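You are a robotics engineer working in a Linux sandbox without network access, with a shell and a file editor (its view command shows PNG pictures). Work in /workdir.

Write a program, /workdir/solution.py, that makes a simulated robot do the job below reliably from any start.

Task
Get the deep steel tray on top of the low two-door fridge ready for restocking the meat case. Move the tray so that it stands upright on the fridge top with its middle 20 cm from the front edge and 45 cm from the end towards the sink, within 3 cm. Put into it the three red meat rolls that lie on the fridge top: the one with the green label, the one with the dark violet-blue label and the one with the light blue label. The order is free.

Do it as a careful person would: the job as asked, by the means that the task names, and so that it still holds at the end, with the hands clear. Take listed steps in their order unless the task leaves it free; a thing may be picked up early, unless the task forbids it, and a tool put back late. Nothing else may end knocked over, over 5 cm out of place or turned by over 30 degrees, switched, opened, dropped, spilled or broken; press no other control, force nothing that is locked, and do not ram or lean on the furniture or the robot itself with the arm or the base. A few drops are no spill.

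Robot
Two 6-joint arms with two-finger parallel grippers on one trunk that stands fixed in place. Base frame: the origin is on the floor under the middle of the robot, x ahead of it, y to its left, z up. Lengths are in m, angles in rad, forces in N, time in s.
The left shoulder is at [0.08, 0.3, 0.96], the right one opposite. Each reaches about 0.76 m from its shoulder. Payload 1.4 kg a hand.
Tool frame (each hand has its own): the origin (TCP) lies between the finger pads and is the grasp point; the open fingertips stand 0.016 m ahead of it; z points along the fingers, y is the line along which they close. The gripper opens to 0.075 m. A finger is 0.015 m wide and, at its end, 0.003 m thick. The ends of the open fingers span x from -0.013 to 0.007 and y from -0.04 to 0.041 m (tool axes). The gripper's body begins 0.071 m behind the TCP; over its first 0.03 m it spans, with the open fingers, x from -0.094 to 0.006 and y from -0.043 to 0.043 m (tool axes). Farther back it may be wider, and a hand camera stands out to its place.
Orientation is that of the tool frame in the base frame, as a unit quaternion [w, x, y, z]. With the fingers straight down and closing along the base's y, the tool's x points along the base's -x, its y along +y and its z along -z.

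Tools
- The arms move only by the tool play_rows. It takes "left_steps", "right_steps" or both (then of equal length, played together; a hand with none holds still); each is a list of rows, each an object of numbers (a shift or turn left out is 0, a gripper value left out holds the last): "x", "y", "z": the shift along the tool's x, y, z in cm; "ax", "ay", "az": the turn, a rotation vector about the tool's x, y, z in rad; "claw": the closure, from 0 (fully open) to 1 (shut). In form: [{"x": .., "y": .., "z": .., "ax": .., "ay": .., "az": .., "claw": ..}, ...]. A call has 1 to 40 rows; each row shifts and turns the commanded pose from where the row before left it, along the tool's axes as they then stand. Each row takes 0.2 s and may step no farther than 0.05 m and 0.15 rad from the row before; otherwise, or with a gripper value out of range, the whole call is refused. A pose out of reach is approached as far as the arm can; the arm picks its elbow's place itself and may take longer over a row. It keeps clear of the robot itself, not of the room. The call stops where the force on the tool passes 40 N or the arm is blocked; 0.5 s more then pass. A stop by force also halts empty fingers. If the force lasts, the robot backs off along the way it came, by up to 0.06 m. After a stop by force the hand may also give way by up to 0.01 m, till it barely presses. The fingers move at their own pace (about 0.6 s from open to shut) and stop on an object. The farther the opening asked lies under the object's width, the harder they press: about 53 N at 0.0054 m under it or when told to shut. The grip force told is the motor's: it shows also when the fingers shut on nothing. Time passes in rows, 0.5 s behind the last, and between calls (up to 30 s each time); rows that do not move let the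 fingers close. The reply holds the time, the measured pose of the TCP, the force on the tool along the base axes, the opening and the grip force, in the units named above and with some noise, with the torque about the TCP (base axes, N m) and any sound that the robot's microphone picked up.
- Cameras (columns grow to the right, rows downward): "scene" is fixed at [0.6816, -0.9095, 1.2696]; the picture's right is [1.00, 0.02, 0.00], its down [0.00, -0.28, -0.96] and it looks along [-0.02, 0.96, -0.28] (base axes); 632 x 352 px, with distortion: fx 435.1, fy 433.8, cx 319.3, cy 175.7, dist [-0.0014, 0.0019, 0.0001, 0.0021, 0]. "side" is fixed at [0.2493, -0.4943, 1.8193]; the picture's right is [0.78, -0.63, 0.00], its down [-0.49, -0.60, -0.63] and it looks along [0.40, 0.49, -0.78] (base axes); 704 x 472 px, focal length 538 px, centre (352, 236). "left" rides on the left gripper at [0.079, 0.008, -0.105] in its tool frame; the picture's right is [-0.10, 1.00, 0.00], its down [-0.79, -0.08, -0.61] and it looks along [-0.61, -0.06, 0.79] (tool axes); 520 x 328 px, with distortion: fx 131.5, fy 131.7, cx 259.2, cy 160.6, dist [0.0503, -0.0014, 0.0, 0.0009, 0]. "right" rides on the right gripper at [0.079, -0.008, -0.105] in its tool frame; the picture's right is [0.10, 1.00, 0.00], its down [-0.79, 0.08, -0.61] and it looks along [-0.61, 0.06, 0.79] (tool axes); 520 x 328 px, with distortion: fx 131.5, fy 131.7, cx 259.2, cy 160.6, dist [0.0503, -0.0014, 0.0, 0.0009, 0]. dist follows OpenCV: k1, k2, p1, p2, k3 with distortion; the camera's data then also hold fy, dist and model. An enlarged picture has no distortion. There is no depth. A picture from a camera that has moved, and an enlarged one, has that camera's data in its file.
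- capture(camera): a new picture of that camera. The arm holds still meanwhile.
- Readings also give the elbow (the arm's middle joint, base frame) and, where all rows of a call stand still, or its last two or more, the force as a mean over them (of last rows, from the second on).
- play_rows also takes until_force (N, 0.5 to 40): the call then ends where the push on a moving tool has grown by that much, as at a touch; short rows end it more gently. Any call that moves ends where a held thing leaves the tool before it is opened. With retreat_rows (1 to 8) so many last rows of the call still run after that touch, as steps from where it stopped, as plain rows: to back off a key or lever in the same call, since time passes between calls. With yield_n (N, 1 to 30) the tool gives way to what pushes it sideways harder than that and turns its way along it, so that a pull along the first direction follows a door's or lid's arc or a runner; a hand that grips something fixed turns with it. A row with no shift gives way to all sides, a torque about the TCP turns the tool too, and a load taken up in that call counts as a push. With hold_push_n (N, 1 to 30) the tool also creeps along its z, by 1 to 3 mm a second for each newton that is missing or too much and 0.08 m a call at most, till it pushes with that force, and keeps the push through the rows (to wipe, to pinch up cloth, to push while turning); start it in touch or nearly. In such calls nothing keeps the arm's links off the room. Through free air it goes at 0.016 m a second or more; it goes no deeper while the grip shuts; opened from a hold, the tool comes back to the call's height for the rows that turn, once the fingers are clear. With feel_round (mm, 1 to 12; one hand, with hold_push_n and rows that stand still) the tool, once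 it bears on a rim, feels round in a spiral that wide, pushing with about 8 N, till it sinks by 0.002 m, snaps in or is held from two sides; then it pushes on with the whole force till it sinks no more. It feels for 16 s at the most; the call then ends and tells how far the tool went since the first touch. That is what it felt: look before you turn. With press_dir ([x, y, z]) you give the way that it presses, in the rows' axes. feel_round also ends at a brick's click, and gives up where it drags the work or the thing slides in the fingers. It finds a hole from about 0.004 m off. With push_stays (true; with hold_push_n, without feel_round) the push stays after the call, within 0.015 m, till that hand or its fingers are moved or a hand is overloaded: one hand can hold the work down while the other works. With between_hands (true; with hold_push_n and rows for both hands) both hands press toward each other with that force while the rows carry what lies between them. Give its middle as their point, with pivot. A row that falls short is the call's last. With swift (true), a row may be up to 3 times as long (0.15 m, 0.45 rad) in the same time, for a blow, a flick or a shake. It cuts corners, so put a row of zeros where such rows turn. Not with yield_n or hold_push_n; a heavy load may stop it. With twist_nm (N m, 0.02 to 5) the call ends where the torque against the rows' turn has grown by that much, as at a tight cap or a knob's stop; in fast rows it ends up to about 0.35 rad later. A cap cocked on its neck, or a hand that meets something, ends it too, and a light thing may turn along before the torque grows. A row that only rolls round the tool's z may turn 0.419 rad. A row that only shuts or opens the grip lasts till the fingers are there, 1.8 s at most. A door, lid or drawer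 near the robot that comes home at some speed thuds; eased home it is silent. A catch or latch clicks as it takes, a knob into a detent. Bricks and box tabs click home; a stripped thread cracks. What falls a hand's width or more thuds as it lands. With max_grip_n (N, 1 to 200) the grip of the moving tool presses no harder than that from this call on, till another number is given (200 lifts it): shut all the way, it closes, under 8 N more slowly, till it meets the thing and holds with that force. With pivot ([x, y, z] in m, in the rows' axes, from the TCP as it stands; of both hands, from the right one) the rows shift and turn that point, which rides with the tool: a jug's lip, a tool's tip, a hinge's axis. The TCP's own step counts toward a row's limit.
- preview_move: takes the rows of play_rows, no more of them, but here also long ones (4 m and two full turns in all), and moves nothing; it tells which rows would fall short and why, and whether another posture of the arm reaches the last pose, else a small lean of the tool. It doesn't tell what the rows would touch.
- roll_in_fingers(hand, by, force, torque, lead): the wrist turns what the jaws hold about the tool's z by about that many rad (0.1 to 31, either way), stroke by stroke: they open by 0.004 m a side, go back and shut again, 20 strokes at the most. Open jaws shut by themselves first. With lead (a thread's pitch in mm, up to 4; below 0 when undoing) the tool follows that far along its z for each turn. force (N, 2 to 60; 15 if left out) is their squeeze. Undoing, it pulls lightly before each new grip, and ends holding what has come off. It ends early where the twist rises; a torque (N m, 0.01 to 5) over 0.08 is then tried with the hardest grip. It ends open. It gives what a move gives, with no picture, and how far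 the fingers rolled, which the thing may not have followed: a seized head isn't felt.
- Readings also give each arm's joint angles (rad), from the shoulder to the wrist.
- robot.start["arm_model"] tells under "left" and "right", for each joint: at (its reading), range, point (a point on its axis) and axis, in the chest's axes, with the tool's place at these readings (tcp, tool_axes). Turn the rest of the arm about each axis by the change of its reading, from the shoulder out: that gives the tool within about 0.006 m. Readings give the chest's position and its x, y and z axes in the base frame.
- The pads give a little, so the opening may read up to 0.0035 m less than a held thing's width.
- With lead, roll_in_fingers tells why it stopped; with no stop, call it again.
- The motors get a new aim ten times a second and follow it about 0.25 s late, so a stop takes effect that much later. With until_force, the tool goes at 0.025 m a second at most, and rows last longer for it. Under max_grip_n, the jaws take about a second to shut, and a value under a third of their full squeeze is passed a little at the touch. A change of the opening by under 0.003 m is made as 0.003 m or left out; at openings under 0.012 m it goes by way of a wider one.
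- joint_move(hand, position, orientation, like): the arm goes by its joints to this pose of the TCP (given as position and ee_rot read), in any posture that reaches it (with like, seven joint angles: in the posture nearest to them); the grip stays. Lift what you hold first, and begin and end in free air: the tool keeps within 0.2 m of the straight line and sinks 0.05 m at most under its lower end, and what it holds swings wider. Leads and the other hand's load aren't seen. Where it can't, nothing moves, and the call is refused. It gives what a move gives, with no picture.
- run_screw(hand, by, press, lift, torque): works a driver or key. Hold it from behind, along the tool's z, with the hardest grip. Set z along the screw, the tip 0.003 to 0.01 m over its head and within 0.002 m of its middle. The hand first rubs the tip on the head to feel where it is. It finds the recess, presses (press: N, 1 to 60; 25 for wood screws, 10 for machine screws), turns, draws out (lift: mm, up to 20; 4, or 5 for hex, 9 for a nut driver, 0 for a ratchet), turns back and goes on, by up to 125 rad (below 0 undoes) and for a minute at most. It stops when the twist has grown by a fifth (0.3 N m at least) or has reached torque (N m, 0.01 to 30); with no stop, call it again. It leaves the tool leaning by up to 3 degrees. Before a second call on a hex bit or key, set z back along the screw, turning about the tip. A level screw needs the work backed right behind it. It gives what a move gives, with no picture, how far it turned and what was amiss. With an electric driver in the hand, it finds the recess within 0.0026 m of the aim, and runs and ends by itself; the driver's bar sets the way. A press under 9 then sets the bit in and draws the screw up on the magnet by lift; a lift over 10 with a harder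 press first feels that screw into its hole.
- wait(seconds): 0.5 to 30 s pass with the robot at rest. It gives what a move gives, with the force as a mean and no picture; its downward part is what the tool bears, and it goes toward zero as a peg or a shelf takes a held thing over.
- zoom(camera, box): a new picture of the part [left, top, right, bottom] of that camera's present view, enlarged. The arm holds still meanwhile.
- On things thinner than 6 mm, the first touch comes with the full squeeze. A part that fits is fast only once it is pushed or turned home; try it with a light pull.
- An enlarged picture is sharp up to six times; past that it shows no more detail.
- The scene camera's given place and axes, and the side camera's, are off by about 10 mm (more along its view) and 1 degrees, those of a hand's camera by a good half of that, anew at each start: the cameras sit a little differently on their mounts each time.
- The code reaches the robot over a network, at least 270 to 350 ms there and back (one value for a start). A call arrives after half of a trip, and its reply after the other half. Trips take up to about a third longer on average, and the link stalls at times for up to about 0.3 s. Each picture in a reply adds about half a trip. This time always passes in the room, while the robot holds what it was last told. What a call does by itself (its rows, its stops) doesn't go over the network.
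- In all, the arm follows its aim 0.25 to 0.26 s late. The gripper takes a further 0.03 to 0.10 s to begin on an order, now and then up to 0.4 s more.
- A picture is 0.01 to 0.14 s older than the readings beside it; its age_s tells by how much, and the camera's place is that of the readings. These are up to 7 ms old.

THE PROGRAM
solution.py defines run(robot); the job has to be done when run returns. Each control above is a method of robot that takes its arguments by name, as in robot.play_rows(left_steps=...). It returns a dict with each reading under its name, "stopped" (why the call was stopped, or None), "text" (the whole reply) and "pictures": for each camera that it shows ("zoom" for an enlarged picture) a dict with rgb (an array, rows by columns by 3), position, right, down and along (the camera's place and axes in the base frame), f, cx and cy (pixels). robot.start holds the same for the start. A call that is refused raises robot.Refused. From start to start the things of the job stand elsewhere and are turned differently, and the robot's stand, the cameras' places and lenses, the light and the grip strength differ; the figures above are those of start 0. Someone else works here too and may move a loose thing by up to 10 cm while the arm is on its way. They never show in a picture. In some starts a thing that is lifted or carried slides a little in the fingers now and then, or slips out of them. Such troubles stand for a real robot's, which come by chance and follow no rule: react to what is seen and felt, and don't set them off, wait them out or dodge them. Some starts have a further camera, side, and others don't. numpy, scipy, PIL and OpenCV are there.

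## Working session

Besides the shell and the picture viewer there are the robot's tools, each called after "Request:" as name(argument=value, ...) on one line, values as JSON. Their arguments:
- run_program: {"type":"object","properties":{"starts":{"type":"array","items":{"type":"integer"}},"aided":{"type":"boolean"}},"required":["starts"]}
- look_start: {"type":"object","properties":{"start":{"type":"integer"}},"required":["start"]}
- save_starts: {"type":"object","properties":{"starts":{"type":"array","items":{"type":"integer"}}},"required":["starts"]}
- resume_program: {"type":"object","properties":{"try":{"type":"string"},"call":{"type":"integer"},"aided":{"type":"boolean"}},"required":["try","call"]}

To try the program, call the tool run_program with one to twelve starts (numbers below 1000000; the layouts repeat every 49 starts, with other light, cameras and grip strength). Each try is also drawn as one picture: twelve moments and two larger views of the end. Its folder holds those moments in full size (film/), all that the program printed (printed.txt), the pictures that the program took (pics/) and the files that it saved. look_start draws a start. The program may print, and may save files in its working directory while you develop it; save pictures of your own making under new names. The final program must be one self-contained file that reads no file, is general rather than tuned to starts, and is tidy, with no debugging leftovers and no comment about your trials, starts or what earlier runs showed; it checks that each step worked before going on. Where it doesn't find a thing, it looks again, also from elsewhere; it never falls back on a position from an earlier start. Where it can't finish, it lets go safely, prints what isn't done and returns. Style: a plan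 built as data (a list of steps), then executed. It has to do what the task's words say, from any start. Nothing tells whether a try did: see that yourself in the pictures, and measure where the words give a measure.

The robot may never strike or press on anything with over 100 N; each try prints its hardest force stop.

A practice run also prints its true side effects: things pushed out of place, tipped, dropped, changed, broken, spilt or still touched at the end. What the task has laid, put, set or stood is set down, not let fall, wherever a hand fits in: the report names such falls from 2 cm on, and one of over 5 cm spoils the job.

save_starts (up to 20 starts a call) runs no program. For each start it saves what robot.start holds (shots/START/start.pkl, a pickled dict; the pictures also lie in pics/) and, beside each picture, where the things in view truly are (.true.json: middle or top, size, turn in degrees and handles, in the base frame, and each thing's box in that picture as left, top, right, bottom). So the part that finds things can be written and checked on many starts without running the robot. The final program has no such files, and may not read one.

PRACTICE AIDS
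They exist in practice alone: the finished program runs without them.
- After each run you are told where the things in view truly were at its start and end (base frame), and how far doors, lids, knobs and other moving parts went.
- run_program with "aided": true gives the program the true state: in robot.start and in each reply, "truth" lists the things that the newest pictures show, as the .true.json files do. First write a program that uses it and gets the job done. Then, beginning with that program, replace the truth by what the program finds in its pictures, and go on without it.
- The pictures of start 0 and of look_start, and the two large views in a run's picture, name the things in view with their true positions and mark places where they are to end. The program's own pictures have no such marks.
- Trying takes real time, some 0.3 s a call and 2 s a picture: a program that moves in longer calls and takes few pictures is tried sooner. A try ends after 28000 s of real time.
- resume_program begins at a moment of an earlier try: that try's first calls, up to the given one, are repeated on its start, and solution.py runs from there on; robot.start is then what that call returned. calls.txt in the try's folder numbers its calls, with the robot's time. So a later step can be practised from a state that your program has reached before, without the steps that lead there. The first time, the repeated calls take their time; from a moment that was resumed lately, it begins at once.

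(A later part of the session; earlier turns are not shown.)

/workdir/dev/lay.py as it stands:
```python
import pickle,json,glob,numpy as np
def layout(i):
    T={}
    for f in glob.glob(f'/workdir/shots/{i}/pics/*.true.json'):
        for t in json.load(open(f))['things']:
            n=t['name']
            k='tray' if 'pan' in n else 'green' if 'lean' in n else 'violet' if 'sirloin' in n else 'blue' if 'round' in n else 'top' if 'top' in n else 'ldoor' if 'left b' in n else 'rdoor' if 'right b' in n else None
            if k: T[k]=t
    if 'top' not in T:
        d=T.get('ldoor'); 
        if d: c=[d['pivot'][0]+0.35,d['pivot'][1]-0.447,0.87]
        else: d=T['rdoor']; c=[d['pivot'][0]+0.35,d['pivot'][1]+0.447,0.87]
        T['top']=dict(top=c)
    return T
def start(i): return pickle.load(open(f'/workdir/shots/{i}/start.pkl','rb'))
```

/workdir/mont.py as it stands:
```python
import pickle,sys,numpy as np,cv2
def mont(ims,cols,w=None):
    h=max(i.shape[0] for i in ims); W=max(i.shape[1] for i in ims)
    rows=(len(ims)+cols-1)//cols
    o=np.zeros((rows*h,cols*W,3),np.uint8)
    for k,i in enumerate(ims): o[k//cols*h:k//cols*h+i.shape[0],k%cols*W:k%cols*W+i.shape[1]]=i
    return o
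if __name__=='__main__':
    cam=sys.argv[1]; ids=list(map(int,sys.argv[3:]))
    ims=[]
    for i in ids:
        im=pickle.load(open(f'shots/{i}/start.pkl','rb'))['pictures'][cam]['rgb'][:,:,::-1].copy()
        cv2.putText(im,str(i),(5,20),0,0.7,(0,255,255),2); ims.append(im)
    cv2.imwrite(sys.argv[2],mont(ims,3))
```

```bash
cd /workdir && cat src/c_scene.py src/d_arm.py
```

```text
class Scene:
    """Where the fridge top, the tray and the rolls are believed to be."""

    def __init__(self):
        self.top, self.tray, self.rolls = None, None, {}

    def spot(self, offset):
        """The pose at an offset from the middle of the fridge top, square to it."""
        return np.r_[place(np.r_[offset, 0][None], self.top)[0, :2], self.top[2]]

    def loading_spot(self):
        """Where the left hand reaches all of the tray's floor: at the front edge, before its shoulder."""
        return self.spot([0.14 - TOP_HALF[0], min(0.30 - self.top[1], 0.27)])

    def sweep_gap(self, cores, goal):
        """How far rolls, given by points of their axes, stay from the tray on its straight way to a goal."""
        path = np.linspace(self.tray, [*goal[:2], self.tray[2]], 8)
        return np.min([beyond(cores, pose, TRAY_HALF - FLANGE) for pose in path], (0, -1)) - ROLL_RADIUS

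    def shift_tray(self, step):
        for label in filter(self.in_tray, LABELS):
            self.rolls[label][:2] += step
        self.tray = self.tray + [*step, 0]

    def in_tray(self, label):
        pose = self.rolls.get(label)
        return pose is not None and beyond(pose[:3], self.tray, TRAY_HALF) < -ROLL_RADIUS

    def clearance(self, points, radii, without=()):
        """How far spheres stay from the furniture, the tray's walls and the rolls, the least over the last axis."""
        gaps = [np.full(points.shape[:-1], 1.0)]
        if "top" not in without:
            beside = np.abs(local(points, self.top)[..., 1]) > TOP_HALF[1]
            gaps.append(points[..., 2] - TOP_HEIGHT + 0.002 - 0.04 * beside)
        if "tray" not in without:
            above = points[..., 2] - TOP_HEIGHT - TRAY_HEIGHT
            aside = np.abs(beyond(points, self.tray, TRAY_HALF - FLANGE / 2) - 0.04 * np.minimum(above, 0)) - FLANGE / 2 + 0.04 * np.minimum(above, 0)
            gaps.append(np.hypot(np.maximum(aside, 0), np.maximum(above, 0)) + np.minimum(np.maximum(aside, above), 0))
        for label, pose in self.rolls.items():
            if label not in without:
                axis, offset = roll_axes(pose)[:, 0], points - pose[:3]
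                gaps.append(norm(offset - np.clip(offset @ axis, -0.058, 0.058)[..., None] * axis) - ROLL_RADIUS)
        return (np.min(gaps, 0) - radii).min(-1)

    def find_top(self, views):
        """Try a grid of places before the robot, letting each view's error take its best value for each."""
        grid = np.array([(x, y, 0) for x in np.arange(0.52, 0.92, 0.02) for y in np.arange(-0.3, 0.46, 0.02)])
        votes = sum(np.max([view.support(TOP_EDGES[::3], grid, error, 5.0)[0] for error in around(np.zeros(6), view.spread * 0.7, 40)], 0) for view in views)
        trials = []
        for _ in range(3):
            pose = grid[votes.argmax()]
            votes[norm(grid - pose) < 0.035] = 0
            for view in views:
                view.register([TOP_EDGES], [pose], 3000)
            trials.append(([pose], [view.error for view in views]))
        pose = best_adjusted(views, [TOP_EDGES], trials, [(0.05, 0.05, 0.01)])[0]
        found, total = sum(view.support(TOP_EDGES, pose) for view in views)
        return pose if found > 0.35 * total else None

    def find_tray(self, views):
        def cost(poses):
            return -sum(view.support(TRAY_EDGES[::2], poses, None, 4.0)[0] for view in views)

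        def refine(starts, count):
            trials = [([self.top, pose], [view.error for view in views]) for start in starts for pose in around(start, [0.008, 0.012, 0.03], count)]
            return best_adjusted(views, [TOP_EDGES, TRAY_EDGES], trials, [(1e-4, 1e-4, 1e-4), (0.05, 0.05, 0.3)])[1]

        room = np.r_[TOP_HALF - 0.08, np.pi / 2]
        first = self.top + RANDOM.uniform(-room, room, (6000, 3)) * np.where(RANDOM.random((6000, 1)) < 0.5, [1, 1, 0.1], 1)
        pose = refine([search(cost, part, [0.03, 0.03, 0.2], rounds=8, count=100)[0] for part in np.array_split(first, 3)], 3)
        for view in views:
            view.register([TOP_EDGES, TRAY_EDGES], [self.top, pose], 1500)
        pose = refine([pose], 8)
        found, total = max((view.support(TRAY_EDGES, pose) for view in views), key=lambda support: support[0])
        return np.r_[pose[:2], wrap(pose[2], np.pi)] if found > 0.4 * max(total, len(TRAY_EDGES) * 0.7) else None

    def track_tray(self, view):
        """Follow the tray in a view whose error is known. Tells whether it is found."""
        def cost(poses, slack):
            return 0.5 * norm((poses - self.tray) / spread) ** 2 - view.support(TRAY_EDGES, poses, None, slack)[0]

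        spread = np.array([0.06, 0.06, 0.15])
        starts = [self.tray, search(partial(cost, slack=4.0), around(self.tray, spread, 3000), spread / 3, rounds=8)[0]]
        pose = search(partial(cost, slack=1.5), np.vstack([around(start, spread / 8, 200) for start in starts]), spread / 10)[0]
        found, total = view.support(TRAY_EDGES, pose)
        if found < 0.3 * total:
            return False
        self.shift_tray(pose[:2] - self.tray[:2])
        self.tray = pose
        return True

    def fit_roll(self, views, label, first, anchor, spread):
        """The roll's pose that suits the pictures best, beginning with the first samples, or None if it suits them ill."""
        whole = [len(view.pictures) * 0.0093 / norm(anchor[:3] - view.position) ** 2 for view in views]

        def cost(poses, skin):
            fit = sum(view.likeness(label, poses, skin, self.tray)[0] for view in views) / sum(whole)
            return 0.003 * norm((poses - anchor) / spread) ** 2 - fit

        step = np.minimum(spread, [0.02, 0.02, 0.02, 0.5, 0.3, 0.8])
        pose = search(partial(cost, skin=COARSE_SKIN), first, step, rounds=12, count=150)[0]
        pose = search(partial(cost, skin=FINE_SKIN), around(pose, step / 5, 80), step / 3, rounds=14, count=50, keep=10)[0]
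        fits = [view.likeness(label, pose[None], FINE_SKIN, self.tray)[:, 0] for view in views]
        return pose if max(found / max(total, 0.4 * size) for (found, total), size in zip(fits, whole)) > 0.1 else None

    def find_roll(self, views, label, height_spread=0.004, pitch_spread=0.03):
        height = TOP_HEIGHT + ROLL_RADIUS
        spots = np.vstack([view.spots(label, height + 0.02, 500) for view in views])
        spots = spots[beyond(spots, self.top, TOP_HALF) < 0.02][:, :2]
        if not len(spots):
            return None
        first = around(np.r_[0, 0, height, 0, 0, 0], [0.02, 0.02, height_spread, 9, pitch_spread, 0.8], 2000)
        first[:, :2] += RANDOM.choice(spots, len(first))
        if label in self.rolls:
            first[:500] = around(self.rolls[label], [0.01, 0.01, height_spread, 0.1, pitch_spread, 0.5], 500)
        anchor = np.r_[np.median(spots, 0), height, 0, 0, 0]
        return self.fit_roll(views, label, first, anchor, np.array([9, 9, height_spread, 99, pitch_spread, 9]))

    def update(self, views):
        """Find the tray and the rolls in the views. Returns the names of what isn't found."""
        views = [view for view in views if view.register([TOP_EDGES], [self.top]) > 0.3]
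        tray = self.find_tray(views) if views else None
        if tray is None:
            return ["the tray"]
        self.tray = tray
        found = {label: self.find_roll(views, label) for label in LABELS}
        self.rolls = {label: pose for label, pose in found.items() if pose is not None}
        return [f"the roll with the {label} label" for label in LABELS if label not in self.rolls]


# ---------------------------------------------------------------- moving

# Points on a finger's outside (x, y beyond the pad, z) and spheres round the rest of the hand (x, y, z, radius).
FINGER_POINTS = np.array([(x, y, z) for y, z, back in [(0.002, 0.015, -0.011), (0.005, 0, -0.02), (0.009, -0.015, -0.028),
                          (0.014, -0.03, -0.037), (0.02, -0.045, -0.045), (0.026, -0.06, -0.045), (0.029, -0.073, -0.045)] for x in (0.005, back)])
HAND_SPHERES = np.array([(x, y, -0.085, 0.02) for x in (-0.008, -0.044, -0.08) for y in (-0.029, 0.029)]
                        + [(-0.044, 0, -0.13, 0.04), (0.04, 0, -0.12, 0.012), (0.088, 0, -0.117, 0.022)])
LINK_RADIUS = 0.045

# Joint angles of the left arm (the right one mirrors them) from which its camera overlooks the fridge top.
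LOOKOUTS = np.array([(-0.15, -0.19, 0.70, 1.68, 0.47, 0.94), (0.87, -0.21, 1.28, 1.68, -0.90, -1.90), (-0.70, -0.10, 0.90, 1.65, 0.60, 1.80)])


def hold_axes(yaw, pitch, bank):
    """Tool axes for gripping across a level line with this heading, pitched along it and banked round it."""
    along, across = heading(yaw), heading(np.asarray(yaw) + np.pi / 2)
    pitch, bank = np.asarray(pitch, float)[..., None], np.asarray(bank, float)[..., None]
    down = np.sin(bank) * across - np.cos(bank) * UP
    z = np.cos(pitch) * down + np.sin(pitch) * along
    x = np.sin(pitch) * down - np.cos(pitch) * along
    return np.stack([x, np.cross(z, x), z], -1)


def camera_of(data):
    return np.array(data["position"], float), np.array([data["right"], data["down"], data["along"]], float)


def shortfall(value, least, ample):
    """A cost that is small where a margin is less than ample, and 1 or more where it is a millimetre under the least."""
    return np.maximum(ample - value, 0) ** 2 / ample + 1000 * np.maximum(least - value, 0)


def angle_between(A, B):
    return Rotation.from_matrix(A.T @ B).magnitude()


class Arm:
    """One arm with its hand camera. Poses are a position and a matrix of tool axes in the base frame."""

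    def __init__(self, robot, side, scene):
        self.robot, self.side, self.scene = robot, side, scene
        self.mirror = 1 if side == "left" else -1
        self.kinematics = Kinematics(robot.start["arm_model"][side], np.array(robot.start["chest position"]))
        self.reading = robot.start
        self.command = self.read_pose()
        self.error = np.zeros(6)    # true pose minus read pose near the present posture
        self.mount = None           # shift of the camera from its given place, in the tool frame
        self.load = None

    def read_pose(self):
        return np.array(self.reading[f"{self.side}_position"]), Rotation.from_quat(np.roll(self.reading[f"{self.side}_ee_rot"], -1)).as_matrix()

    def pose(self):
        p, R = self.read_pose()
        return p + self.error[:3], turn(self.error[3:]) @ R

    def as_read(self, p, R):
        return p - self.error[:3], turn(-self.error[3:]) @ R

    def opening(self):
        return self.reading[f"{self.side}_grip_width"]

    def outward(self, p):
        return unit((p - self.kinematics.base) * [1, 1, 0])

    def clearance(self, p, R, opening, joints, without=(), between=None):
        """How far hand and arm stay from the things, except for the fingers from what is to lie between them."""
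        finger = FINGER_POINTS + [0, opening / 2, 0]
        fingers, hand = (p[..., None, :] + points @ flip(R) for points in (np.vstack([finger, finger * [1, -1, 1]]), HAND_SPHERES[:, :3]))
        body = np.concatenate([hand, joints, (joints[..., :1, :] + 2 * joints[..., 1:2, :]) / 3], -2)
        return np.minimum(self.scene.clearance(fingers, 0.002, (*without, between)),
                          self.scene.clearance(body, np.r_[HAND_SPHERES[:, 3], np.full(4, LINK_RADIUS)], without))

    def strain(self, points, R, opening, without=(), between=None):
        """The cost of tool poses along a way (the first axis), from the spare reach, joint travel and clearance."""
        q, reach, travel = self.kinematics.inverse(*self.as_read(points, R + np.zeros(points.shape)[..., None]))
        gap = self.clearance(points, R, opening, self.kinematics.forward(q)[2], without, between)
        return shortfall(reach.min(0), 0.003, 0.02) + shortfall(0.1 * travel.min(0), 0.008, 0.02) + shortfall(gap.min(0), 0.002, 0.02)

    def play(self, rows, **options):
        for first in range(0, len(rows), 40):
            self.reading = self.robot.play_rows(**{f"{self.side}_steps": rows[first:first + 40]}, **options)
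            if self.reading["stopped"] or "out of reach" in self.reading["text"]:
                self.command = self.read_pose()
                raise Trouble(f"the {self.side} arm was stopped: {self.reading['stopped'] or 'out of reach'}")

    def glide(self, poses, pace, opening=None):
        """Command the tool through read poses in straight lines, pace metres a row."""
        (p, R), rows = self.command, []
        for next_p, next_R in poses:
            twist = Rotation.from_matrix(R.T @ next_R).as_rotvec()
            count = int(max(norm(next_p - p) / pace, norm(twist) / min(0.14, 5 * pace))) + 1
            for _ in range(count):
                rows.append(dict(zip(("x", "y", "z", "ax", "ay", "az"), np.r_[100 * R.T @ (next_p - p), twist].astype(float) / count)))
                R = R @ turn(twist / count)
            p = next_p
        if opening is not None:
            rows[0]["claw"] = 1 - opening / FULL_OPENING
        self.command = p, R
        self.play([{key: float(value) for key, value in row.items()} for row in rows])

    def reachable(self, p, R):
        """The pose, drawn in towards the shoulder as far as the arm's length demands."""
        for _ in range(20):
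            _, reach, travel = self.kinematics.inverse(p, R)
            if reach > 0.0005:
                break
            p = p - (0.001 - reach) * self.outward(p)
        return p, R

    def shift(self, step, pace=0.012):
        self.glide([self.reachable(self.command[0] + step, self.command[1])], pace)

    def settle(self, p, R, tries=2, pace=0.012):
        """Bring the tool to a true pose nearby, making up for the arm's sag and friction."""
        for _ in range(tries):
            now_p, now_R = self.pose()
            if norm(p - now_p) > 0.003 or angle_between(now_R, R) > 0.03:
                self.glide([self.reachable(self.command[0] + p - now_p, R @ now_R.T @ self.command[1])], pace)

    def travel(self, goal, opening=None):
        """Go by the joints to a posture, raising the shoulder on the way as far as the things below demand."""
        start = self.kinematics.inverse(*self.command)[0]
        routes = []
        for lifts in [(a, b) for a in (0, 0.12, 0.25, 0.4) for b in (0, 0.12, 0.25, 0.4)] if self.scene.tray is not None else [(0, 0)]:
            corners = [start, start - np.eye(6)[1] * lifts[0], goal - np.eye(6)[1] * lifts[1], goal]
            q = np.vstack([np.linspace(a, b, int(np.ceil(np.abs(b - a).max() / 0.06)) + 1)[1:] for a, b in zip(corners, corners[1:])] + [goal])
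            p, R, joints = self.kinematics.forward(q)
            gap = 1.0
            if self.scene.tray is not None:
                without = [self.load.label] if self.load else []
                gap = self.clearance(p, R, FULL_OPENING, joints, without)
                if self.load:
                    gap = np.minimum(gap, self.scene.clearance(self.load.points(p, R), ROLL_RADIUS + 0.015, without))
                gap = np.minimum(gap + np.maximum(0.03 - np.minimum(norm(p - p[0]), norm(p - p[-1])), 0), 0.03).min()
            routes.append((gap - 0.01 * sum(lifts), p, R))
        _, p, R = max(routes, key=lambda route: route[0])
        keep = np.r_[np.arange(1, len(p) - 1, 2), len(p) - 1]
        self.glide(list(zip(p[keep], R[keep])), 0.03 if self.load else 0.045, opening)

    def go(self, p, R, opening=None):
        """Bring the tool to a true pose anywhere."""
        sag = 0.015 * UP if self.load else 0
        self.travel(self.kinematics.inverse(*self.reachable(*self.as_read(p + sag, R)))[0], opening)
        self.settle(p, R, tries=1, pace=0.02)

    def descend(self, way, tolerance):
        """Follow a way down, and make sure that nothing holds the hand up."""
        for p in way.points[[0, 2]]:
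            self.settle(p, way.axes, tries=1)
        self.settle(way.points[-1], way.axes, tries=1 if self.load else 2, pace=0.008)
        if norm(self.pose()[0] - way.points[-1]) > tolerance:
            raise Trouble(f"something is in the {self.side} hand's way")

    def ascend(self, way):
        """Go up from here as the way came down."""
        sag = 0.015 * UP if self.load else 0
        start = self.read_pose()[0] + sag - way.points[-1]
        self.glide([self.reachable(start + p, self.command[1]) for p in way.points[[2, 0]]], 0.012)

    def rise(self):
        """Lift the fingers clear of the tray's rim."""
        height = TOP_HEIGHT + TRAY_HEIGHT + (0.07 if self.load else 0.04) - self.read_pose()[0][2]
        if height > 0.01:
            self.shift(height * UP, 0.025)

    def slide(self, step):
        """Move what is held along the top."""
        goal = self.read_pose()[0] + step
        for _ in range(3):
            rest = (goal - self.read_pose()[0]) * [1, 1, 0]
            if norm(rest) > 0.003:
                self.shift(rest, 0.01)

    def grip(self, force):
        self.play([{"claw": 1.0}], max_grip_n=force)
        self.play([{}])

    def release(self):
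        """Ease off sideways, then open the fingers."""
        self.shift((self.read_pose()[0] - self.command[0]) * [1, 1, 0])
        self.play([{"claw": 0.0}])
        self.load = None

    def calibrate(self):
        """Learn from the open fingers' outline how the camera sits on its mount."""
        data = self.robot.capture(camera=self.side)["pictures"][self.side]
        (p, R), (position, axes) = self.read_pose(), camera_of(data)
        position = R.T @ (position - p) + TOP_HEIGHT * UP
        view = View([Picture(data)], position, axes @ R, position, (0.004, 0.001))
        self.mount = view.error[:3] if view.register([finger_edges()], [np.zeros(3)]) > 0.5 else np.zeros(3)

    def look(self, detail=None, enlargement=2.25):
        """The view of the hand camera, with an enlarged picture round a point of detail."""
        data = self.robot.capture(camera=self.side)["pictures"][self.side]
        (p, R), (position, axes) = self.read_pose(), camera_of(data)
        view = View([Picture(data)], position + R @ self.mount, axes, p, (0.007, 0.045))
        if detail is not None:
            half = np.array(view.pictures[0].size) / (2 * enlargement)
            middle = np.clip(view.pictures[0].pixels(view.seen(detail[None]))[0], half, view.pictures[0].size - half)
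            box = np.r_[middle - half, middle + half].astype(int).tolist()
            view.pictures.append(Picture(self.robot.zoom(camera=self.side, box=box)["pictures"]["zoom"]))
        for hull in hand_hulls(self.opening()):
            view.cover(p + hull @ R.T)
        return view
```

```bash
cd /workdir && cat src/e_job.py dev/dbg.py dev/off.py
```

```text
# ---------------------------------------------------------------- planning

ROLL_HEIGHT = TOP_HEIGHT + ROLL_RADIUS
ROLL_FORCE, TRAY_FORCE = 30, 200
ROLL_CORE = np.array([[-0.06], [0.0], [0.06]])

# Tool positions from the hover to the touch, the tool's axes, and the chosen values that they follow from.
Way = namedtuple("Way", "points axes values")


class Load:
    """A roll in the fingers. Its grip is the tool's pitch, and how far its middle lies along it and beyond the TCP."""

    def __init__(self, label, grip):
        self.label, self.grip = label, grip

    def points(self, p, R):
        pitch, along, depth = self.grip
        return p[..., None, :] + ((along + ROLL_CORE) * [-np.cos(pitch), 0, np.sin(pitch)] + depth * np.array([np.sin(pitch), 0, np.cos(pitch)])) @ flip(R)


def choose(cost, bounds, earlier=None):
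    """The cheapest values within the bounds, rather near the earlier ones, or None where none will do."""
    def total(values):
        return cost(*values) + (0 if earlier is None else 0.1 * norm((values.T - earlier) / np.ptp(bounds, 1)))

    best = differential_evolution(total, bounds, strategy="randtobest1bin", maxiter=130, popsize=140 // len(bounds), tol=0.003, recombination=0.8,
                                  rng=RANDOM, x0=None if earlier is None else np.clip(earlier, *(np.array(bounds) + [1e-6, -1e-6]).T), polish=False, updating="deferred", vectorized=True)
    return best.x if best.fun < 1 else None


def way_down(p, R, lift=0.035):
    near = p - 0.04 * R[..., 2]
    return np.stack([near + np.multiply.outer(lift, UP), near + np.multiply.outer(lift / 2, UP), near, p])


def roll_way(middle, yaw, bank, grip, lift=0.035):
    """The way down to where the hand holds a level roll with this middle and heading."""
    pitch, along, depth = (np.asarray(value) for value in grip)
    R = hold_axes(yaw, pitch, bank)
    return way_down(middle - along[..., None] * heading(yaw) - depth[..., None] * hold_axes(yaw, 0, bank)[..., 2], R, lift), R


def roll_core(middle, yaw):
    return middle[..., None, :] + ROLL_CORE * heading(yaw)[..., None, :]


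def snap(angle, base, period):
    return angle - wrap(angle - base, period)


class IntoTray:
    """Places for a roll in the tray: side by side, from its ends inwards."""
    steepest, bounds = 0.5, [(-0.05, 0.05), (-0.11, 0.11), (0, 0.06), (-4, 4), (-0.7, 0.7)]

    def __init__(self, scene):
        self.scene = scene

    def way(self, grip, x, y, rise, yaw, bank):
        middle = place(np.stack([x, y, TRAY_FLOOR + ROLL_RADIUS + rise], -1), self.scene.tray).reshape(np.shape(x) + (3,))
        points, R = roll_way(middle, yaw, bank, grip, TRAY_HEIGHT - 0.01 - rise)
        points[:3] -= np.multiply.outer(0.2 * y, heading(self.scene.tray[2] + np.pi / 2))
        return points, R, roll_core(middle, yaw)

    def cost(self, core, x, y, rise, yaw, bank):
        return 0.7 * (0.11 - np.abs(y)) + 0.2 * np.abs(x) + 5 * rise + 0.2 * np.sin(yaw - self.scene.tray[2]) ** 2


class BesideTray:
    """Places for a roll on the fridge top where the left hand reaches it and the tray doesn't pass."""
    steepest, bounds = 1.0, [(-0.1, 0.25), (-0.25, 0.1), (-4, 4), (-0.7, 0.7)]

    def __init__(self, scene):
        self.scene = scene

    def way(self, grip, x, y, yaw, bank):
        middle = np.stack([x, y, 0 * x], -1) + [*(self.scene.loading_spot()[:2] - [0.04, 0.30]), ROLL_HEIGHT]
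        return (*roll_way(middle, yaw, bank, grip), roll_core(middle, yaw))

    def cost(self, core, x, y, yaw, bank):
        room = self.scene.sweep_gap(core, self.scene.loading_spot())
        edge = -beyond(core, self.scene.top, TOP_HALF).max(-1)
        return np.hypot(x, y) + 0.04 * np.sin(yaw - 0.7) ** 2 + shortfall(room, 0.02, 0.06) + shortfall(edge, 0.035, 0.06)


def put_cost(arm, label, target, grip, values):
    points, R, core = target.way(grip, *values)
    gap = arm.scene.clearance(core + (points - points[-1])[..., None, :], ROLL_RADIUS, ("top", label)).min(0)
    return arm.strain(points, R, FULL_OPENING, [label]) + shortfall(gap, 0.002, 0.015) + 0.02 * values[-1] ** 2 + target.cost(core, *values)


def plan_put(arm, target, earlier=None):
    """The way to set the held roll down."""
    label, grip = arm.load.label, arm.load.grip
    values = choose(lambda *values: put_cost(arm, label, target, grip, values), target.bounds, earlier)
    return None if values is None else Way(*target.way(grip, *values)[:2], values)


def plan_pick(arm, label, target, earlier=None):
    """The way to grip a roll so that it can be set down at the target or, with no target, dragged nearer."""
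    roll = arm.scene.rolls[label]

    def way(pitch, along, depth, yaw, bank, *_):
        return roll_way(roll[:3], snap(yaw, roll[3], np.pi), bank, (pitch, along, depth))

    def cost(pitch, along, depth, yaw, bank, *put):
        own = arm.strain(*way(pitch, along, depth, yaw, bank), FULL_OPENING, between=label) + 0.02 * (pitch ** 2 + bank ** 2) + 3 * np.abs(depth)
        return own + (np.abs(along) + put_cost(arm, label, target, (pitch, along, depth), put) if target else 0.3 * np.abs(along))

    pitch, along, depth = (target.steepest, 0.02, 0.008) if target else (1.1, 0.062, 0.012)
    values = choose(cost, [(-pitch, pitch), (-along, along), (-0.004, depth), (-4, 4), (-0.8, 0.8)] + (target.bounds if target else []), earlier)
    return None if values is None else Way(*way(*values), values)


def plan_stroke(arm, label, earlier=None):
    """The way to set the shut fingers on a roll, as far behind its top as they get, to roll it nearer."""
    roll = arm.scene.rolls[label]
    outward, axis, across = arm.outward(roll[:3]), heading(roll[3]), heading(roll[3] + np.pi / 2)
    across *= np.sign(across @ outward)
    path = np.outer([0.06, 0.04, 0.02, 0, -0.01], UP) - np.outer([0.03, 0.015, 0, 0, 0.05], outward)

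    def way(along, behind, yaw, pitch, bank):
        R = hold_axes(yaw, pitch, bank)
        tip = roll[:3] + np.outer(along, axis) + ROLL_RADIUS * (np.outer(np.sin(behind), across) + np.outer(np.cos(behind), UP))
        return tip - 0.013 * R[..., 2] + path[:, None], R

    def cost(along, behind, yaw, pitch, bank):
        points, R = way(along, behind, yaw, pitch, bank)
        shank = arm.scene.clearance((points[3] - 0.02 * R[..., 2])[:, None], 0.01, ("top", "tray"))
        return arm.strain(points, R, 0, between=label) + shortfall(shank, -0.004, 0.002) + 0.4 * np.abs(along) - 0.08 * behind + 0.02 * pitch ** 2

    values = choose(cost, [(-0.045, 0.045), (0, 0.01 + (across @ outward) ** 2), (-4, 4), (-0.6, 0.6), (-1.35, 1.35)], earlier)
    if values is not None:
        points, R = way(*values)
        return Way(points[:4, 0], R, values)


def plan_slide(arm, goal, earlier=None):
    """The way to grip the tray's rim, near the line along which its middle is to go."""
    tray = arm.scene.tray
    step = np.r_[goal[:2] - tray[:2], 0]

    def way(wall, along, yaw, pitch, bank, _):
        wall = snap(wall, 0, np.pi / 2)
        outward, sideways = heading(wall), heading(wall + np.pi / 2)
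        half = np.r_[TRAY_HALF, 0]
        rim = outward * (half - FLANGE / 2) + np.asarray(along)[..., None] * sideways * (half - TRAY_CORNER - 0.015) + (TRAY_HEIGHT - 0.006) * UP
        R = hold_axes(snap(yaw, tray[2] + wall + np.pi / 2, np.pi), pitch, bank)
        return way_down(place(rim, tray).reshape(rim.shape), R, 0.02), R

    def cost(wall, along, yaw, pitch, bank, share):
        points, R = way(wall, along, yaw, pitch, bank, share)
        end = (points + share[:, None] * step)[2:]
        lever = points[-1] - [*tray[:2], 0]
        return (arm.strain(points, R, FULL_OPENING, between="tray") + arm.strain(end, R, FULL_OPENING, ["tray", *LABELS]) + 0.02 * pitch ** 2 + 0.06 * bank ** 2
                + 0.6 * np.abs(np.cross(lever, unit(step))[:, 2]) - 0.05 * lever @ unit(step) + 0.3 * (1 - share))

    values = choose(cost, [(-3.9, 3.9), (-1, 1), (-4, 4), (-0.7, 0.7), (-0.55, 0.55), (0.3, 1)], earlier)
    return None if values is None else Way(*way(*values), values)


# ---------------------------------------------------------------- the job

class Job:
    def __init__(self, robot):
        self.robot, self.scene = robot, Scene()
        self.arms = self.left, self.right = Arm(robot, "left", self.scene), Arm(robot, "right", self.scene)
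        self.missing = ["the fridge top"]
        self.watch = None    # the right hand's view from the lookout where it rests

    def look_round(self, lookout):
        views = []
        for arm in self.arms:
            arm.error = np.zeros(6)
            arm.rise()
            arm.travel(lookout * [arm.mirror, 1, 1, 1, arm.mirror, arm.mirror], FULL_OPENING if arm.mount is None else 0)
            if arm.mount is None:
                arm.calibrate()
                arm.grip(ROLL_FORCE)
            views.append(arm.look(np.array([0.6, 0.23 * arm.mirror, TOP_HEIGHT])))
        self.watch = views[-1]
        return views

    def survey(self):
        """Find everything anew, from further lookouts where something is missing."""
        views = []
        for lookout in LOOKOUTS:
            views += self.look_round(lookout)
            if self.scene.top is None:
                data = self.robot.start["pictures"]["scene"]
                self.scene.top = self.scene.find_top(views + [View([Picture(data)], *camera_of(data), camera_of(data)[0], (0.01, 0.015))])
            if self.scene.top is not None:
                self.missing = self.scene.update(views)
            if not self.missing:
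                break

    def check_roll(self, arm, label):
        """Look at the roll from nearby. It lies level on the top, so any other height or slope is the arm's error."""
        view = arm.look()
        view.register([TOP_EDGES, TRAY_EDGES], [self.scene.top, self.scene.tray], 1500)
        roll = self.scene.find_roll([view], label, 0.006, 0.04)
        if roll is None:
            raise Trouble(f"the roll with the {label} label isn't where it was")
        arm.error = view.error + np.r_[0, 0, ROLL_HEIGHT - roll[2], 0, 0, 0]
        self.scene.rolls[label] = np.r_[roll[:2], ROLL_HEIGHT, roll[3], 0, roll[5]]

    def check_tray(self):
        """Look with the right hand, which rests at its lookout, where the tray stands now."""
        view = self.right.look(np.r_[self.scene.tray[:2], TOP_HEIGHT + TRAY_HEIGHT], 3)
        view.error = self.watch.error
        if not self.scene.track_tray(view):
            raise Trouble("the tray isn't where it was")

    def home_in(self, arm, way, plan, check, opening=None):
        """Hover over the work and look, until what is seen no longer changes the way down. Returns that way."""
        for _ in range(4):
            if way is None:
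                break
            arm.go(way.points[0], way.axes, opening)
            check()
            way = plan(way.values)
            if way and norm(way.points[0] - arm.pose()[0]) < 0.02 and angle_between(way.axes, arm.pose()[1]) < 0.2:
                return way
        raise Trouble(f"the {arm.side} hand finds no way down")

    def take(self, arm, label, target, way):
        way = self.home_in(arm, way, partial(plan_pick, arm, label, target), partial(self.check_roll, arm, label), FULL_OPENING)
        arm.descend(way, 0.012)
        arm.grip(ROLL_FORCE)
        if not 0.05 < arm.opening() < 0.069:
            raise Trouble(f"the {arm.side} hand didn't get the roll")
        arm.load = Load(label, way.values[:3])
        return way

    def put(self, arm, target, way):
        arm.error = np.zeros(6)
        way = self.home_in(arm, way, partial(plan_put, arm, target), self.check_tray if isinstance(target, IntoTray) else lambda: None)
        arm.descend(way, 0.025)
        arm.shift(-0.02 * UP, 0.006)
        arm.release()
        arm.ascend(way)

    def move_roll(self, label):
        """Lay a roll into the tray or, where no hand can, bring it nearer."""
        if label not in self.scene.rolls:
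            raise Trouble(f"the roll with the {label} label isn't to be seen")
        into, beside = IntoTray(self.scene), BesideTray(self.scene)
        for arm, target in [(self.left, into), (self.right, beside), (self.left, beside), (self.right, None)]:
            way = plan_pick(arm, label, target)
            if way is None:
                continue
            way = self.take(arm, label, target, way)
            if target:
                arm.ascend(way)
                self.put(arm, target, plan_put(arm, target, way.values[5:]))
            else:
                arm.slide(-0.1 * arm.outward(way.points[-1]))
                arm.release()
                arm.ascend(way)
            return
        self.stroke(self.right, label)

    def stroke(self, arm, label):
        way = self.home_in(arm, plan_stroke(arm, label), partial(plan_stroke, arm, label), partial(self.check_roll, arm, label), 0)
        arm.descend(way, 0.02)
        inward = -arm.outward(way.points[-1])
        arm.shift(0.01 * inward - 0.025 * UP, 0.006)
        arm.shift(0.06 * inward, 0.008)
        arm.shift(0.06 * UP)

    def move_tray(self, goal):
        """Slide the tray by its rim, after clearing its path."""
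        scene = self.scene
        for label, roll in scene.rolls.items():
            if not scene.in_tray(label) and scene.sweep_gap(roll_core(roll[:3], roll[3]), goal) < 0.008:
                return self.move_roll(label)
        arm = self.left
        way = self.home_in(arm, plan_slide(arm, goal), partial(plan_slide, arm, goal), self.check_tray, FULL_OPENING)
        arm.descend(way, 0.012)
        arm.grip(TRAY_FORCE)
        if not 0.004 < arm.opening() < 0.025:
            raise Trouble(f"the {arm.side} hand didn't get the tray's rim")
        self.check_tray()
        step = way.values[-1] * (goal - scene.tray)[:2]
        arm.slide(np.r_[step, 0])
        scene.shift_tray(step)
        arm.release()
        arm.ascend(way)

    def let_go(self):
        """Set down what a hand still holds, and open the fingers."""
        for arm in self.arms:
            if arm.load and arm.opening() > 0.05:
                try:
                    arm.rise()
                    self.put(arm, BesideTray(self.scene), plan_put(arm, BesideTray(self.scene)))
                except Trouble:
                    arm.shift((ROLL_HEIGHT - 0.02 - arm.read_pose()[0][2]) * UP, 0.006)
            if arm.load or arm.opening() > 0.003:
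                arm.release()


Step = namedtuple("Step", "aim done act tries")


def make_plan(job):
    scene = job.scene

    def tray_at(spot, tolerance):
        return norm((scene.tray - spot)[:2]) < tolerance

    def loaded():
        return all(map(scene.in_tray, LABELS))

    order = sorted(LABELS, key=lambda label: norm(scene.rolls[label][:2] - scene.loading_spot()[:2] + [0.2, 0.3]) if label in scene.rolls else 9)
    return [Step("bringing the tray within easy reach", lambda: loaded() or tray_at(scene.loading_spot(), 0.035), lambda: job.move_tray(scene.loading_spot()), 7),
            *[Step(f"putting the roll with the {label} label into the tray", partial(scene.in_tray, label), partial(job.move_roll, label), 12) for label in order],
            Step("setting the tray at its place", lambda: tray_at(scene.spot(GOAL), 0.012), lambda: job.move_tray(scene.spot(GOAL)), 7)]


def run(robot):
    job = Job(robot)
    job.survey()
    if job.scene.tray is None:
        return print("Nothing is done: can't find", job.missing[0])
    plan = make_plan(job)
    tries = {step: step.tries for step in plan}
    while step := next((step for step in plan if tries[step] and not step.done()), None):
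        tries[step] -= 1
        try:
            step.act()
        except (Trouble, robot.Refused) as trouble:
            print(f"While {step.aim}: {trouble}")
            job.let_go()
        job.survey()
    undone = [step.aim for step in plan[1:] if not step.done()]
    print("Not done: " + "; ".join(undone) if undone else "The tray is at its place with the three rolls in it.")

# ---------------------------------------------------------------- debugging wrappers
import builtins, time, traceback, pickle
np.set_printoptions(precision=1, suppress=True, linewidth=200)
TRUE = {}; CLOCK = [0]; NPIC = [0]; RAW = []
def log(*a):
    with open('log.txt', 'a') as f: builtins.print(f'{CLOCK[0]:5.0f}', *a, file=f)
def print(*a):
    log('PRINT', *a); builtins.print(*a)
class Spy:
    def __init__(s, robot): s.r = robot; s.start = robot.start; s.Refused = robot.Refused; s.note(robot.start)
    def note(s, r):
        CLOCK[0] = r.get('clock', CLOCK[0])
        for t in r.get('truth') or []:
            n = t['name']
            k = 'tray' if 'pan' in n else 'green' if 'lean' in n else 'violet-blue' if 'sirloin' in n else 'light blue' if 'round' in n else 'top' if 'top' in n else None
            if k: TRUE[k] = t
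        if r is not s.start:
            for l in r['text'].split('\n'):
                if l and not l.startswith(('left_', 'right_', 'chest', 'clock', 'picture', 'truth')) and 'joints allow' not in l and 'pictures' not in l and r.get('right_position'): log('   !', l[:200])
        return r
    def __getattr__(s, n): return lambda **k: s.note(getattr(s.r, n)(**k))
def mm(v): return np.round(np.asarray(v) * 1000).astype(int)
def dg(v): return np.round(np.degrees(v)).astype(int)
def versus(S, names):
    out = ''
    for n in names:
        if n == 'tray' and S.tray is not None:
            out += f" tray{mm(S.tray[:2])}{dg(S.tray[2])}" + (f"e{mm(S.tray[:2] - TRUE[n]['centre'][:2])}{dg(wrap(S.tray[2] - np.radians(TRUE[n]['yaw'] + 90), np.pi))}" if n in TRUE else '')
        elif n in S.rolls:
            p = S.rolls[n]
            out += f" {n[0]}{mm(p[:2])}{dg(wrap(p[3]))},s{dg(wrap(p[5]))}" + (f"e{mm(p[:3] - TRUE[n]['centre'])}{dg(wrap(p[3] - np.radians(TRUE[n]['yaw']), np.pi))}" if n in TRUE else '')
    return out
def draw(view, pic, S, k=2, extra=()):
    im = pic.rgb[:, :, ::-1].copy(); im[pic.clear == 0] = im[pic.clear == 0] * 0.7 + [40, 0, 0]
    im = cv2.resize(im, None, fx=k, fy=k, interpolation=cv2.INTER_CUBIC)
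    dot_ = lambda u, c: cv2.circle(im, tuple(((u + 0.5) * k * 16 - 8).astype(int).tolist()), 18, c, -1, cv2.LINE_AA, 4)
    for m, p in ((TOP_EDGES, S.top), (TRAY_EDGES, S.tray)):
        if p is None: continue
        a, b = map(pic.pixels, view.ends(m, np.array(p))); d, _, vis = pic.match(a, b, m[:, 6], 1.5)
        for u, dd, v in zip(a, d, vis):
            if v: dot_(u, (0, 255, 0) if dd > .5 else (0, 200, 255) if dd > .25 else (0, 0, 255))
    for p in [*S.rolls.values(), *extra]:
        X = FINE_SKIN.points @ roll_axes(p).T + p[:3]; u = pic.pixels(view.seen(X)).clip(-3000, 3000)
        cv2.polylines(im, [cv2.convexHull(((u + .5) * k * 16 - 8).astype(np.int32))], True, (0, 255, 255), 1, cv2.LINE_AA, 4)
    return im
def save(tag, ims):
    NPIC[0] += 1; cv2.imwrite(f'd{NPIC[0]:02d}_{tag}.jpg', np.vstack([cv2.resize(i, (1040, 656)) for i in ims])); return f'd{NPIC[0]:02d}'
def hook(cls, name):
    def deco(f):
        old = getattr(cls, name); setattr(cls, name, lambda *a, **k: f(old, *a, **k))
    return deco
VIEWS = []
@hook(Arm, 'look')
def _(old, s, *a):
    v = old(s, *a); VIEWS.append(v)
    RAW.append(dict(side=s.side, pose=s.read_pose(), opening=s.opening(), position=v.position, axes=v.axes, true=dict(TRUE), load=s.load and (s.load.label, s.load.grip), clock=CLOCK[0],
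                    scene=pickle.loads(pickle.dumps((s.scene.top, s.scene.tray, s.scene.rolls))), pics=[dict(rgb=p.rgb, f=p.focal[0], fy=p.focal[1], cx=p.centre[0], cy=p.centre[1], dist=p.dist) for p in v.pictures]))
    return v
@hook(Job, 'survey')
def _(old, s):
    VIEWS.clear(); old(s); S = s.scene
    log('SURVEY', save('survey', [draw(v, v.pictures[-1], S) for v in VIEWS]), f'#{len(RAW)-1}', s.missing or '', versus(S, ['tray', *LABELS]), f"top e{mm(S.top[:2] - TRUE['top']['top'][:2])}{np.degrees(S.top[2]):.1f}" if 'top' in TRUE and S.top is not None and NPIC[0] == 1 else '')
@hook(Job, 'check_roll')
def _(old, s, arm, label):
    try: old(s, arm, label)
    finally: log('  roll', save('roll', [draw(VIEWS[-1], VIEWS[-1].pictures[0], s.scene)]), f'#{len(RAW)-1}', versus(s.scene, [label]), 'arm', mm(arm.error[:3]), dg(arm.error[3:]))
@hook(Job, 'check_tray')
def _(old, s):
    try: old(s)
    finally:
        v = VIEWS[-1]
        log('  tray', save('tray', [draw(v, v.pictures[-1], s.scene)]), f'#{len(RAW)-1}', versus(s.scene, ['tray']), '%.2f' % np.divide(*v.support(TRAY_EDGES, s.scene.tray)))
@hook(Arm, 'go')
def _(old, s, *a):
    old(s, *a)
    if s.load and TRUE:
        s.look(); c = s.load.points(*s.read_pose()); t = TRUE[s.load.label]
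        log('  load', f'#{len(RAW)-1}', f"e{mm(c[1] - t['centre'])}", dg(wrap(bearing(c[2] - c[0]) - np.radians(t['yaw']), np.pi)), 'foot', mm(np.array(t['foot_top_z']) - t['centre'][2]), s.opening())
@hook(Arm, 'descend')
def _(old, s, way, tol):
    try: old(s, way, tol)
    finally: log('  down', s.side, np.round(way.values, 3).tolist(), 'miss', mm(s.pose()[0] - way.points[-1]), dg(angle_between(s.pose()[1], way.axes)), 'cmd', mm(s.command[0] - s.read_pose()[0]))
@hook(Arm, 'grip')
def _(old, s, f):
    old(s, f); log('  grip', s.side, s.opening(), s.reading[s.side + '_grip_force'])
@hook(Arm, 'release')
def _(old, s, *a):
    p = s.read_pose()[0]; old(s, *a); log('  open', s.side, mm(p), mm(s.read_pose()[0] - p), s.opening())
@hook(Arm, 'slide')
def _(old, s, step):
    p = s.read_pose(); old(s, step); log('  slide', mm(step), mm(s.read_pose()[0] - p[0]), dg(Rotation.from_matrix(s.read_pose()[1] @ p[1].T).as_rotvec()))
@hook(Job, 'take')
def _(old, s, arm, label, target, way):
    log('TAKE', arm.side, label, type(target).__name__); return old(s, arm, label, target, way)
@hook(Job, 'stroke')
def _(old, s, arm, label):
    log('STROKE', label); return old(s, arm, label)
@hook(Job, 'move_tray')
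def _(old, s, goal):
    log('MOVE TRAY', mm(goal[:2])); return old(s, goal)
plain_run = run
def run(robot):
    t = time.process_time()
    try: plain_run(Spy(robot))
    except Exception: log(traceback.format_exc()); builtins.print('CRASH')
    log('cpu', round(time.process_time() - t))
    pickle.dump(RAW, open('raw.pkl', 'wb'))
import sys,time,glob,pickle; sys.path.insert(0,'/workdir/dev');sys.path.insert(0,'/workdir')
from lay import *
from mont import mont
for f in('a_geo','b_vis','c_scene','d_arm','e_job'): exec(compile(open(f'/workdir/src/{f}.py').read(),f,'exec'))
_d=open('/workdir/dev/dbg.py').read();exec(_d[_d.index('def mm('):_d.index('def save(')])
np.set_printoptions(precision=3,suppress=True,linewidth=190);cv2.setNumThreads(1)
def raw(d): return pickle.load(open(f'/workdir/runs/{d}/raw.pkl','rb'))
def view_of(r,k=None):
    p,R=r['pose'];v=View([Picture(d) for d in r['pics'][:k]],r['position'],r['axes'],p,(0.007,0.045))
    for H in hand_hulls(r['opening']): v.cover(p+H@R.T)
    return v
def true_scene(r):
    S=Scene();T=r['true'];S.top=np.r_[T['top']['top'][:2],0];S.tray=np.r_[T['tray']['centre'][:2],wrap(np.radians(T['tray']['yaw']+90),np.pi)]
    S.rolls={l:np.r_[T[l]['centre'],np.radians(T[l]['yaw']),0,0] for l in LABELS if l in T};return S
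```

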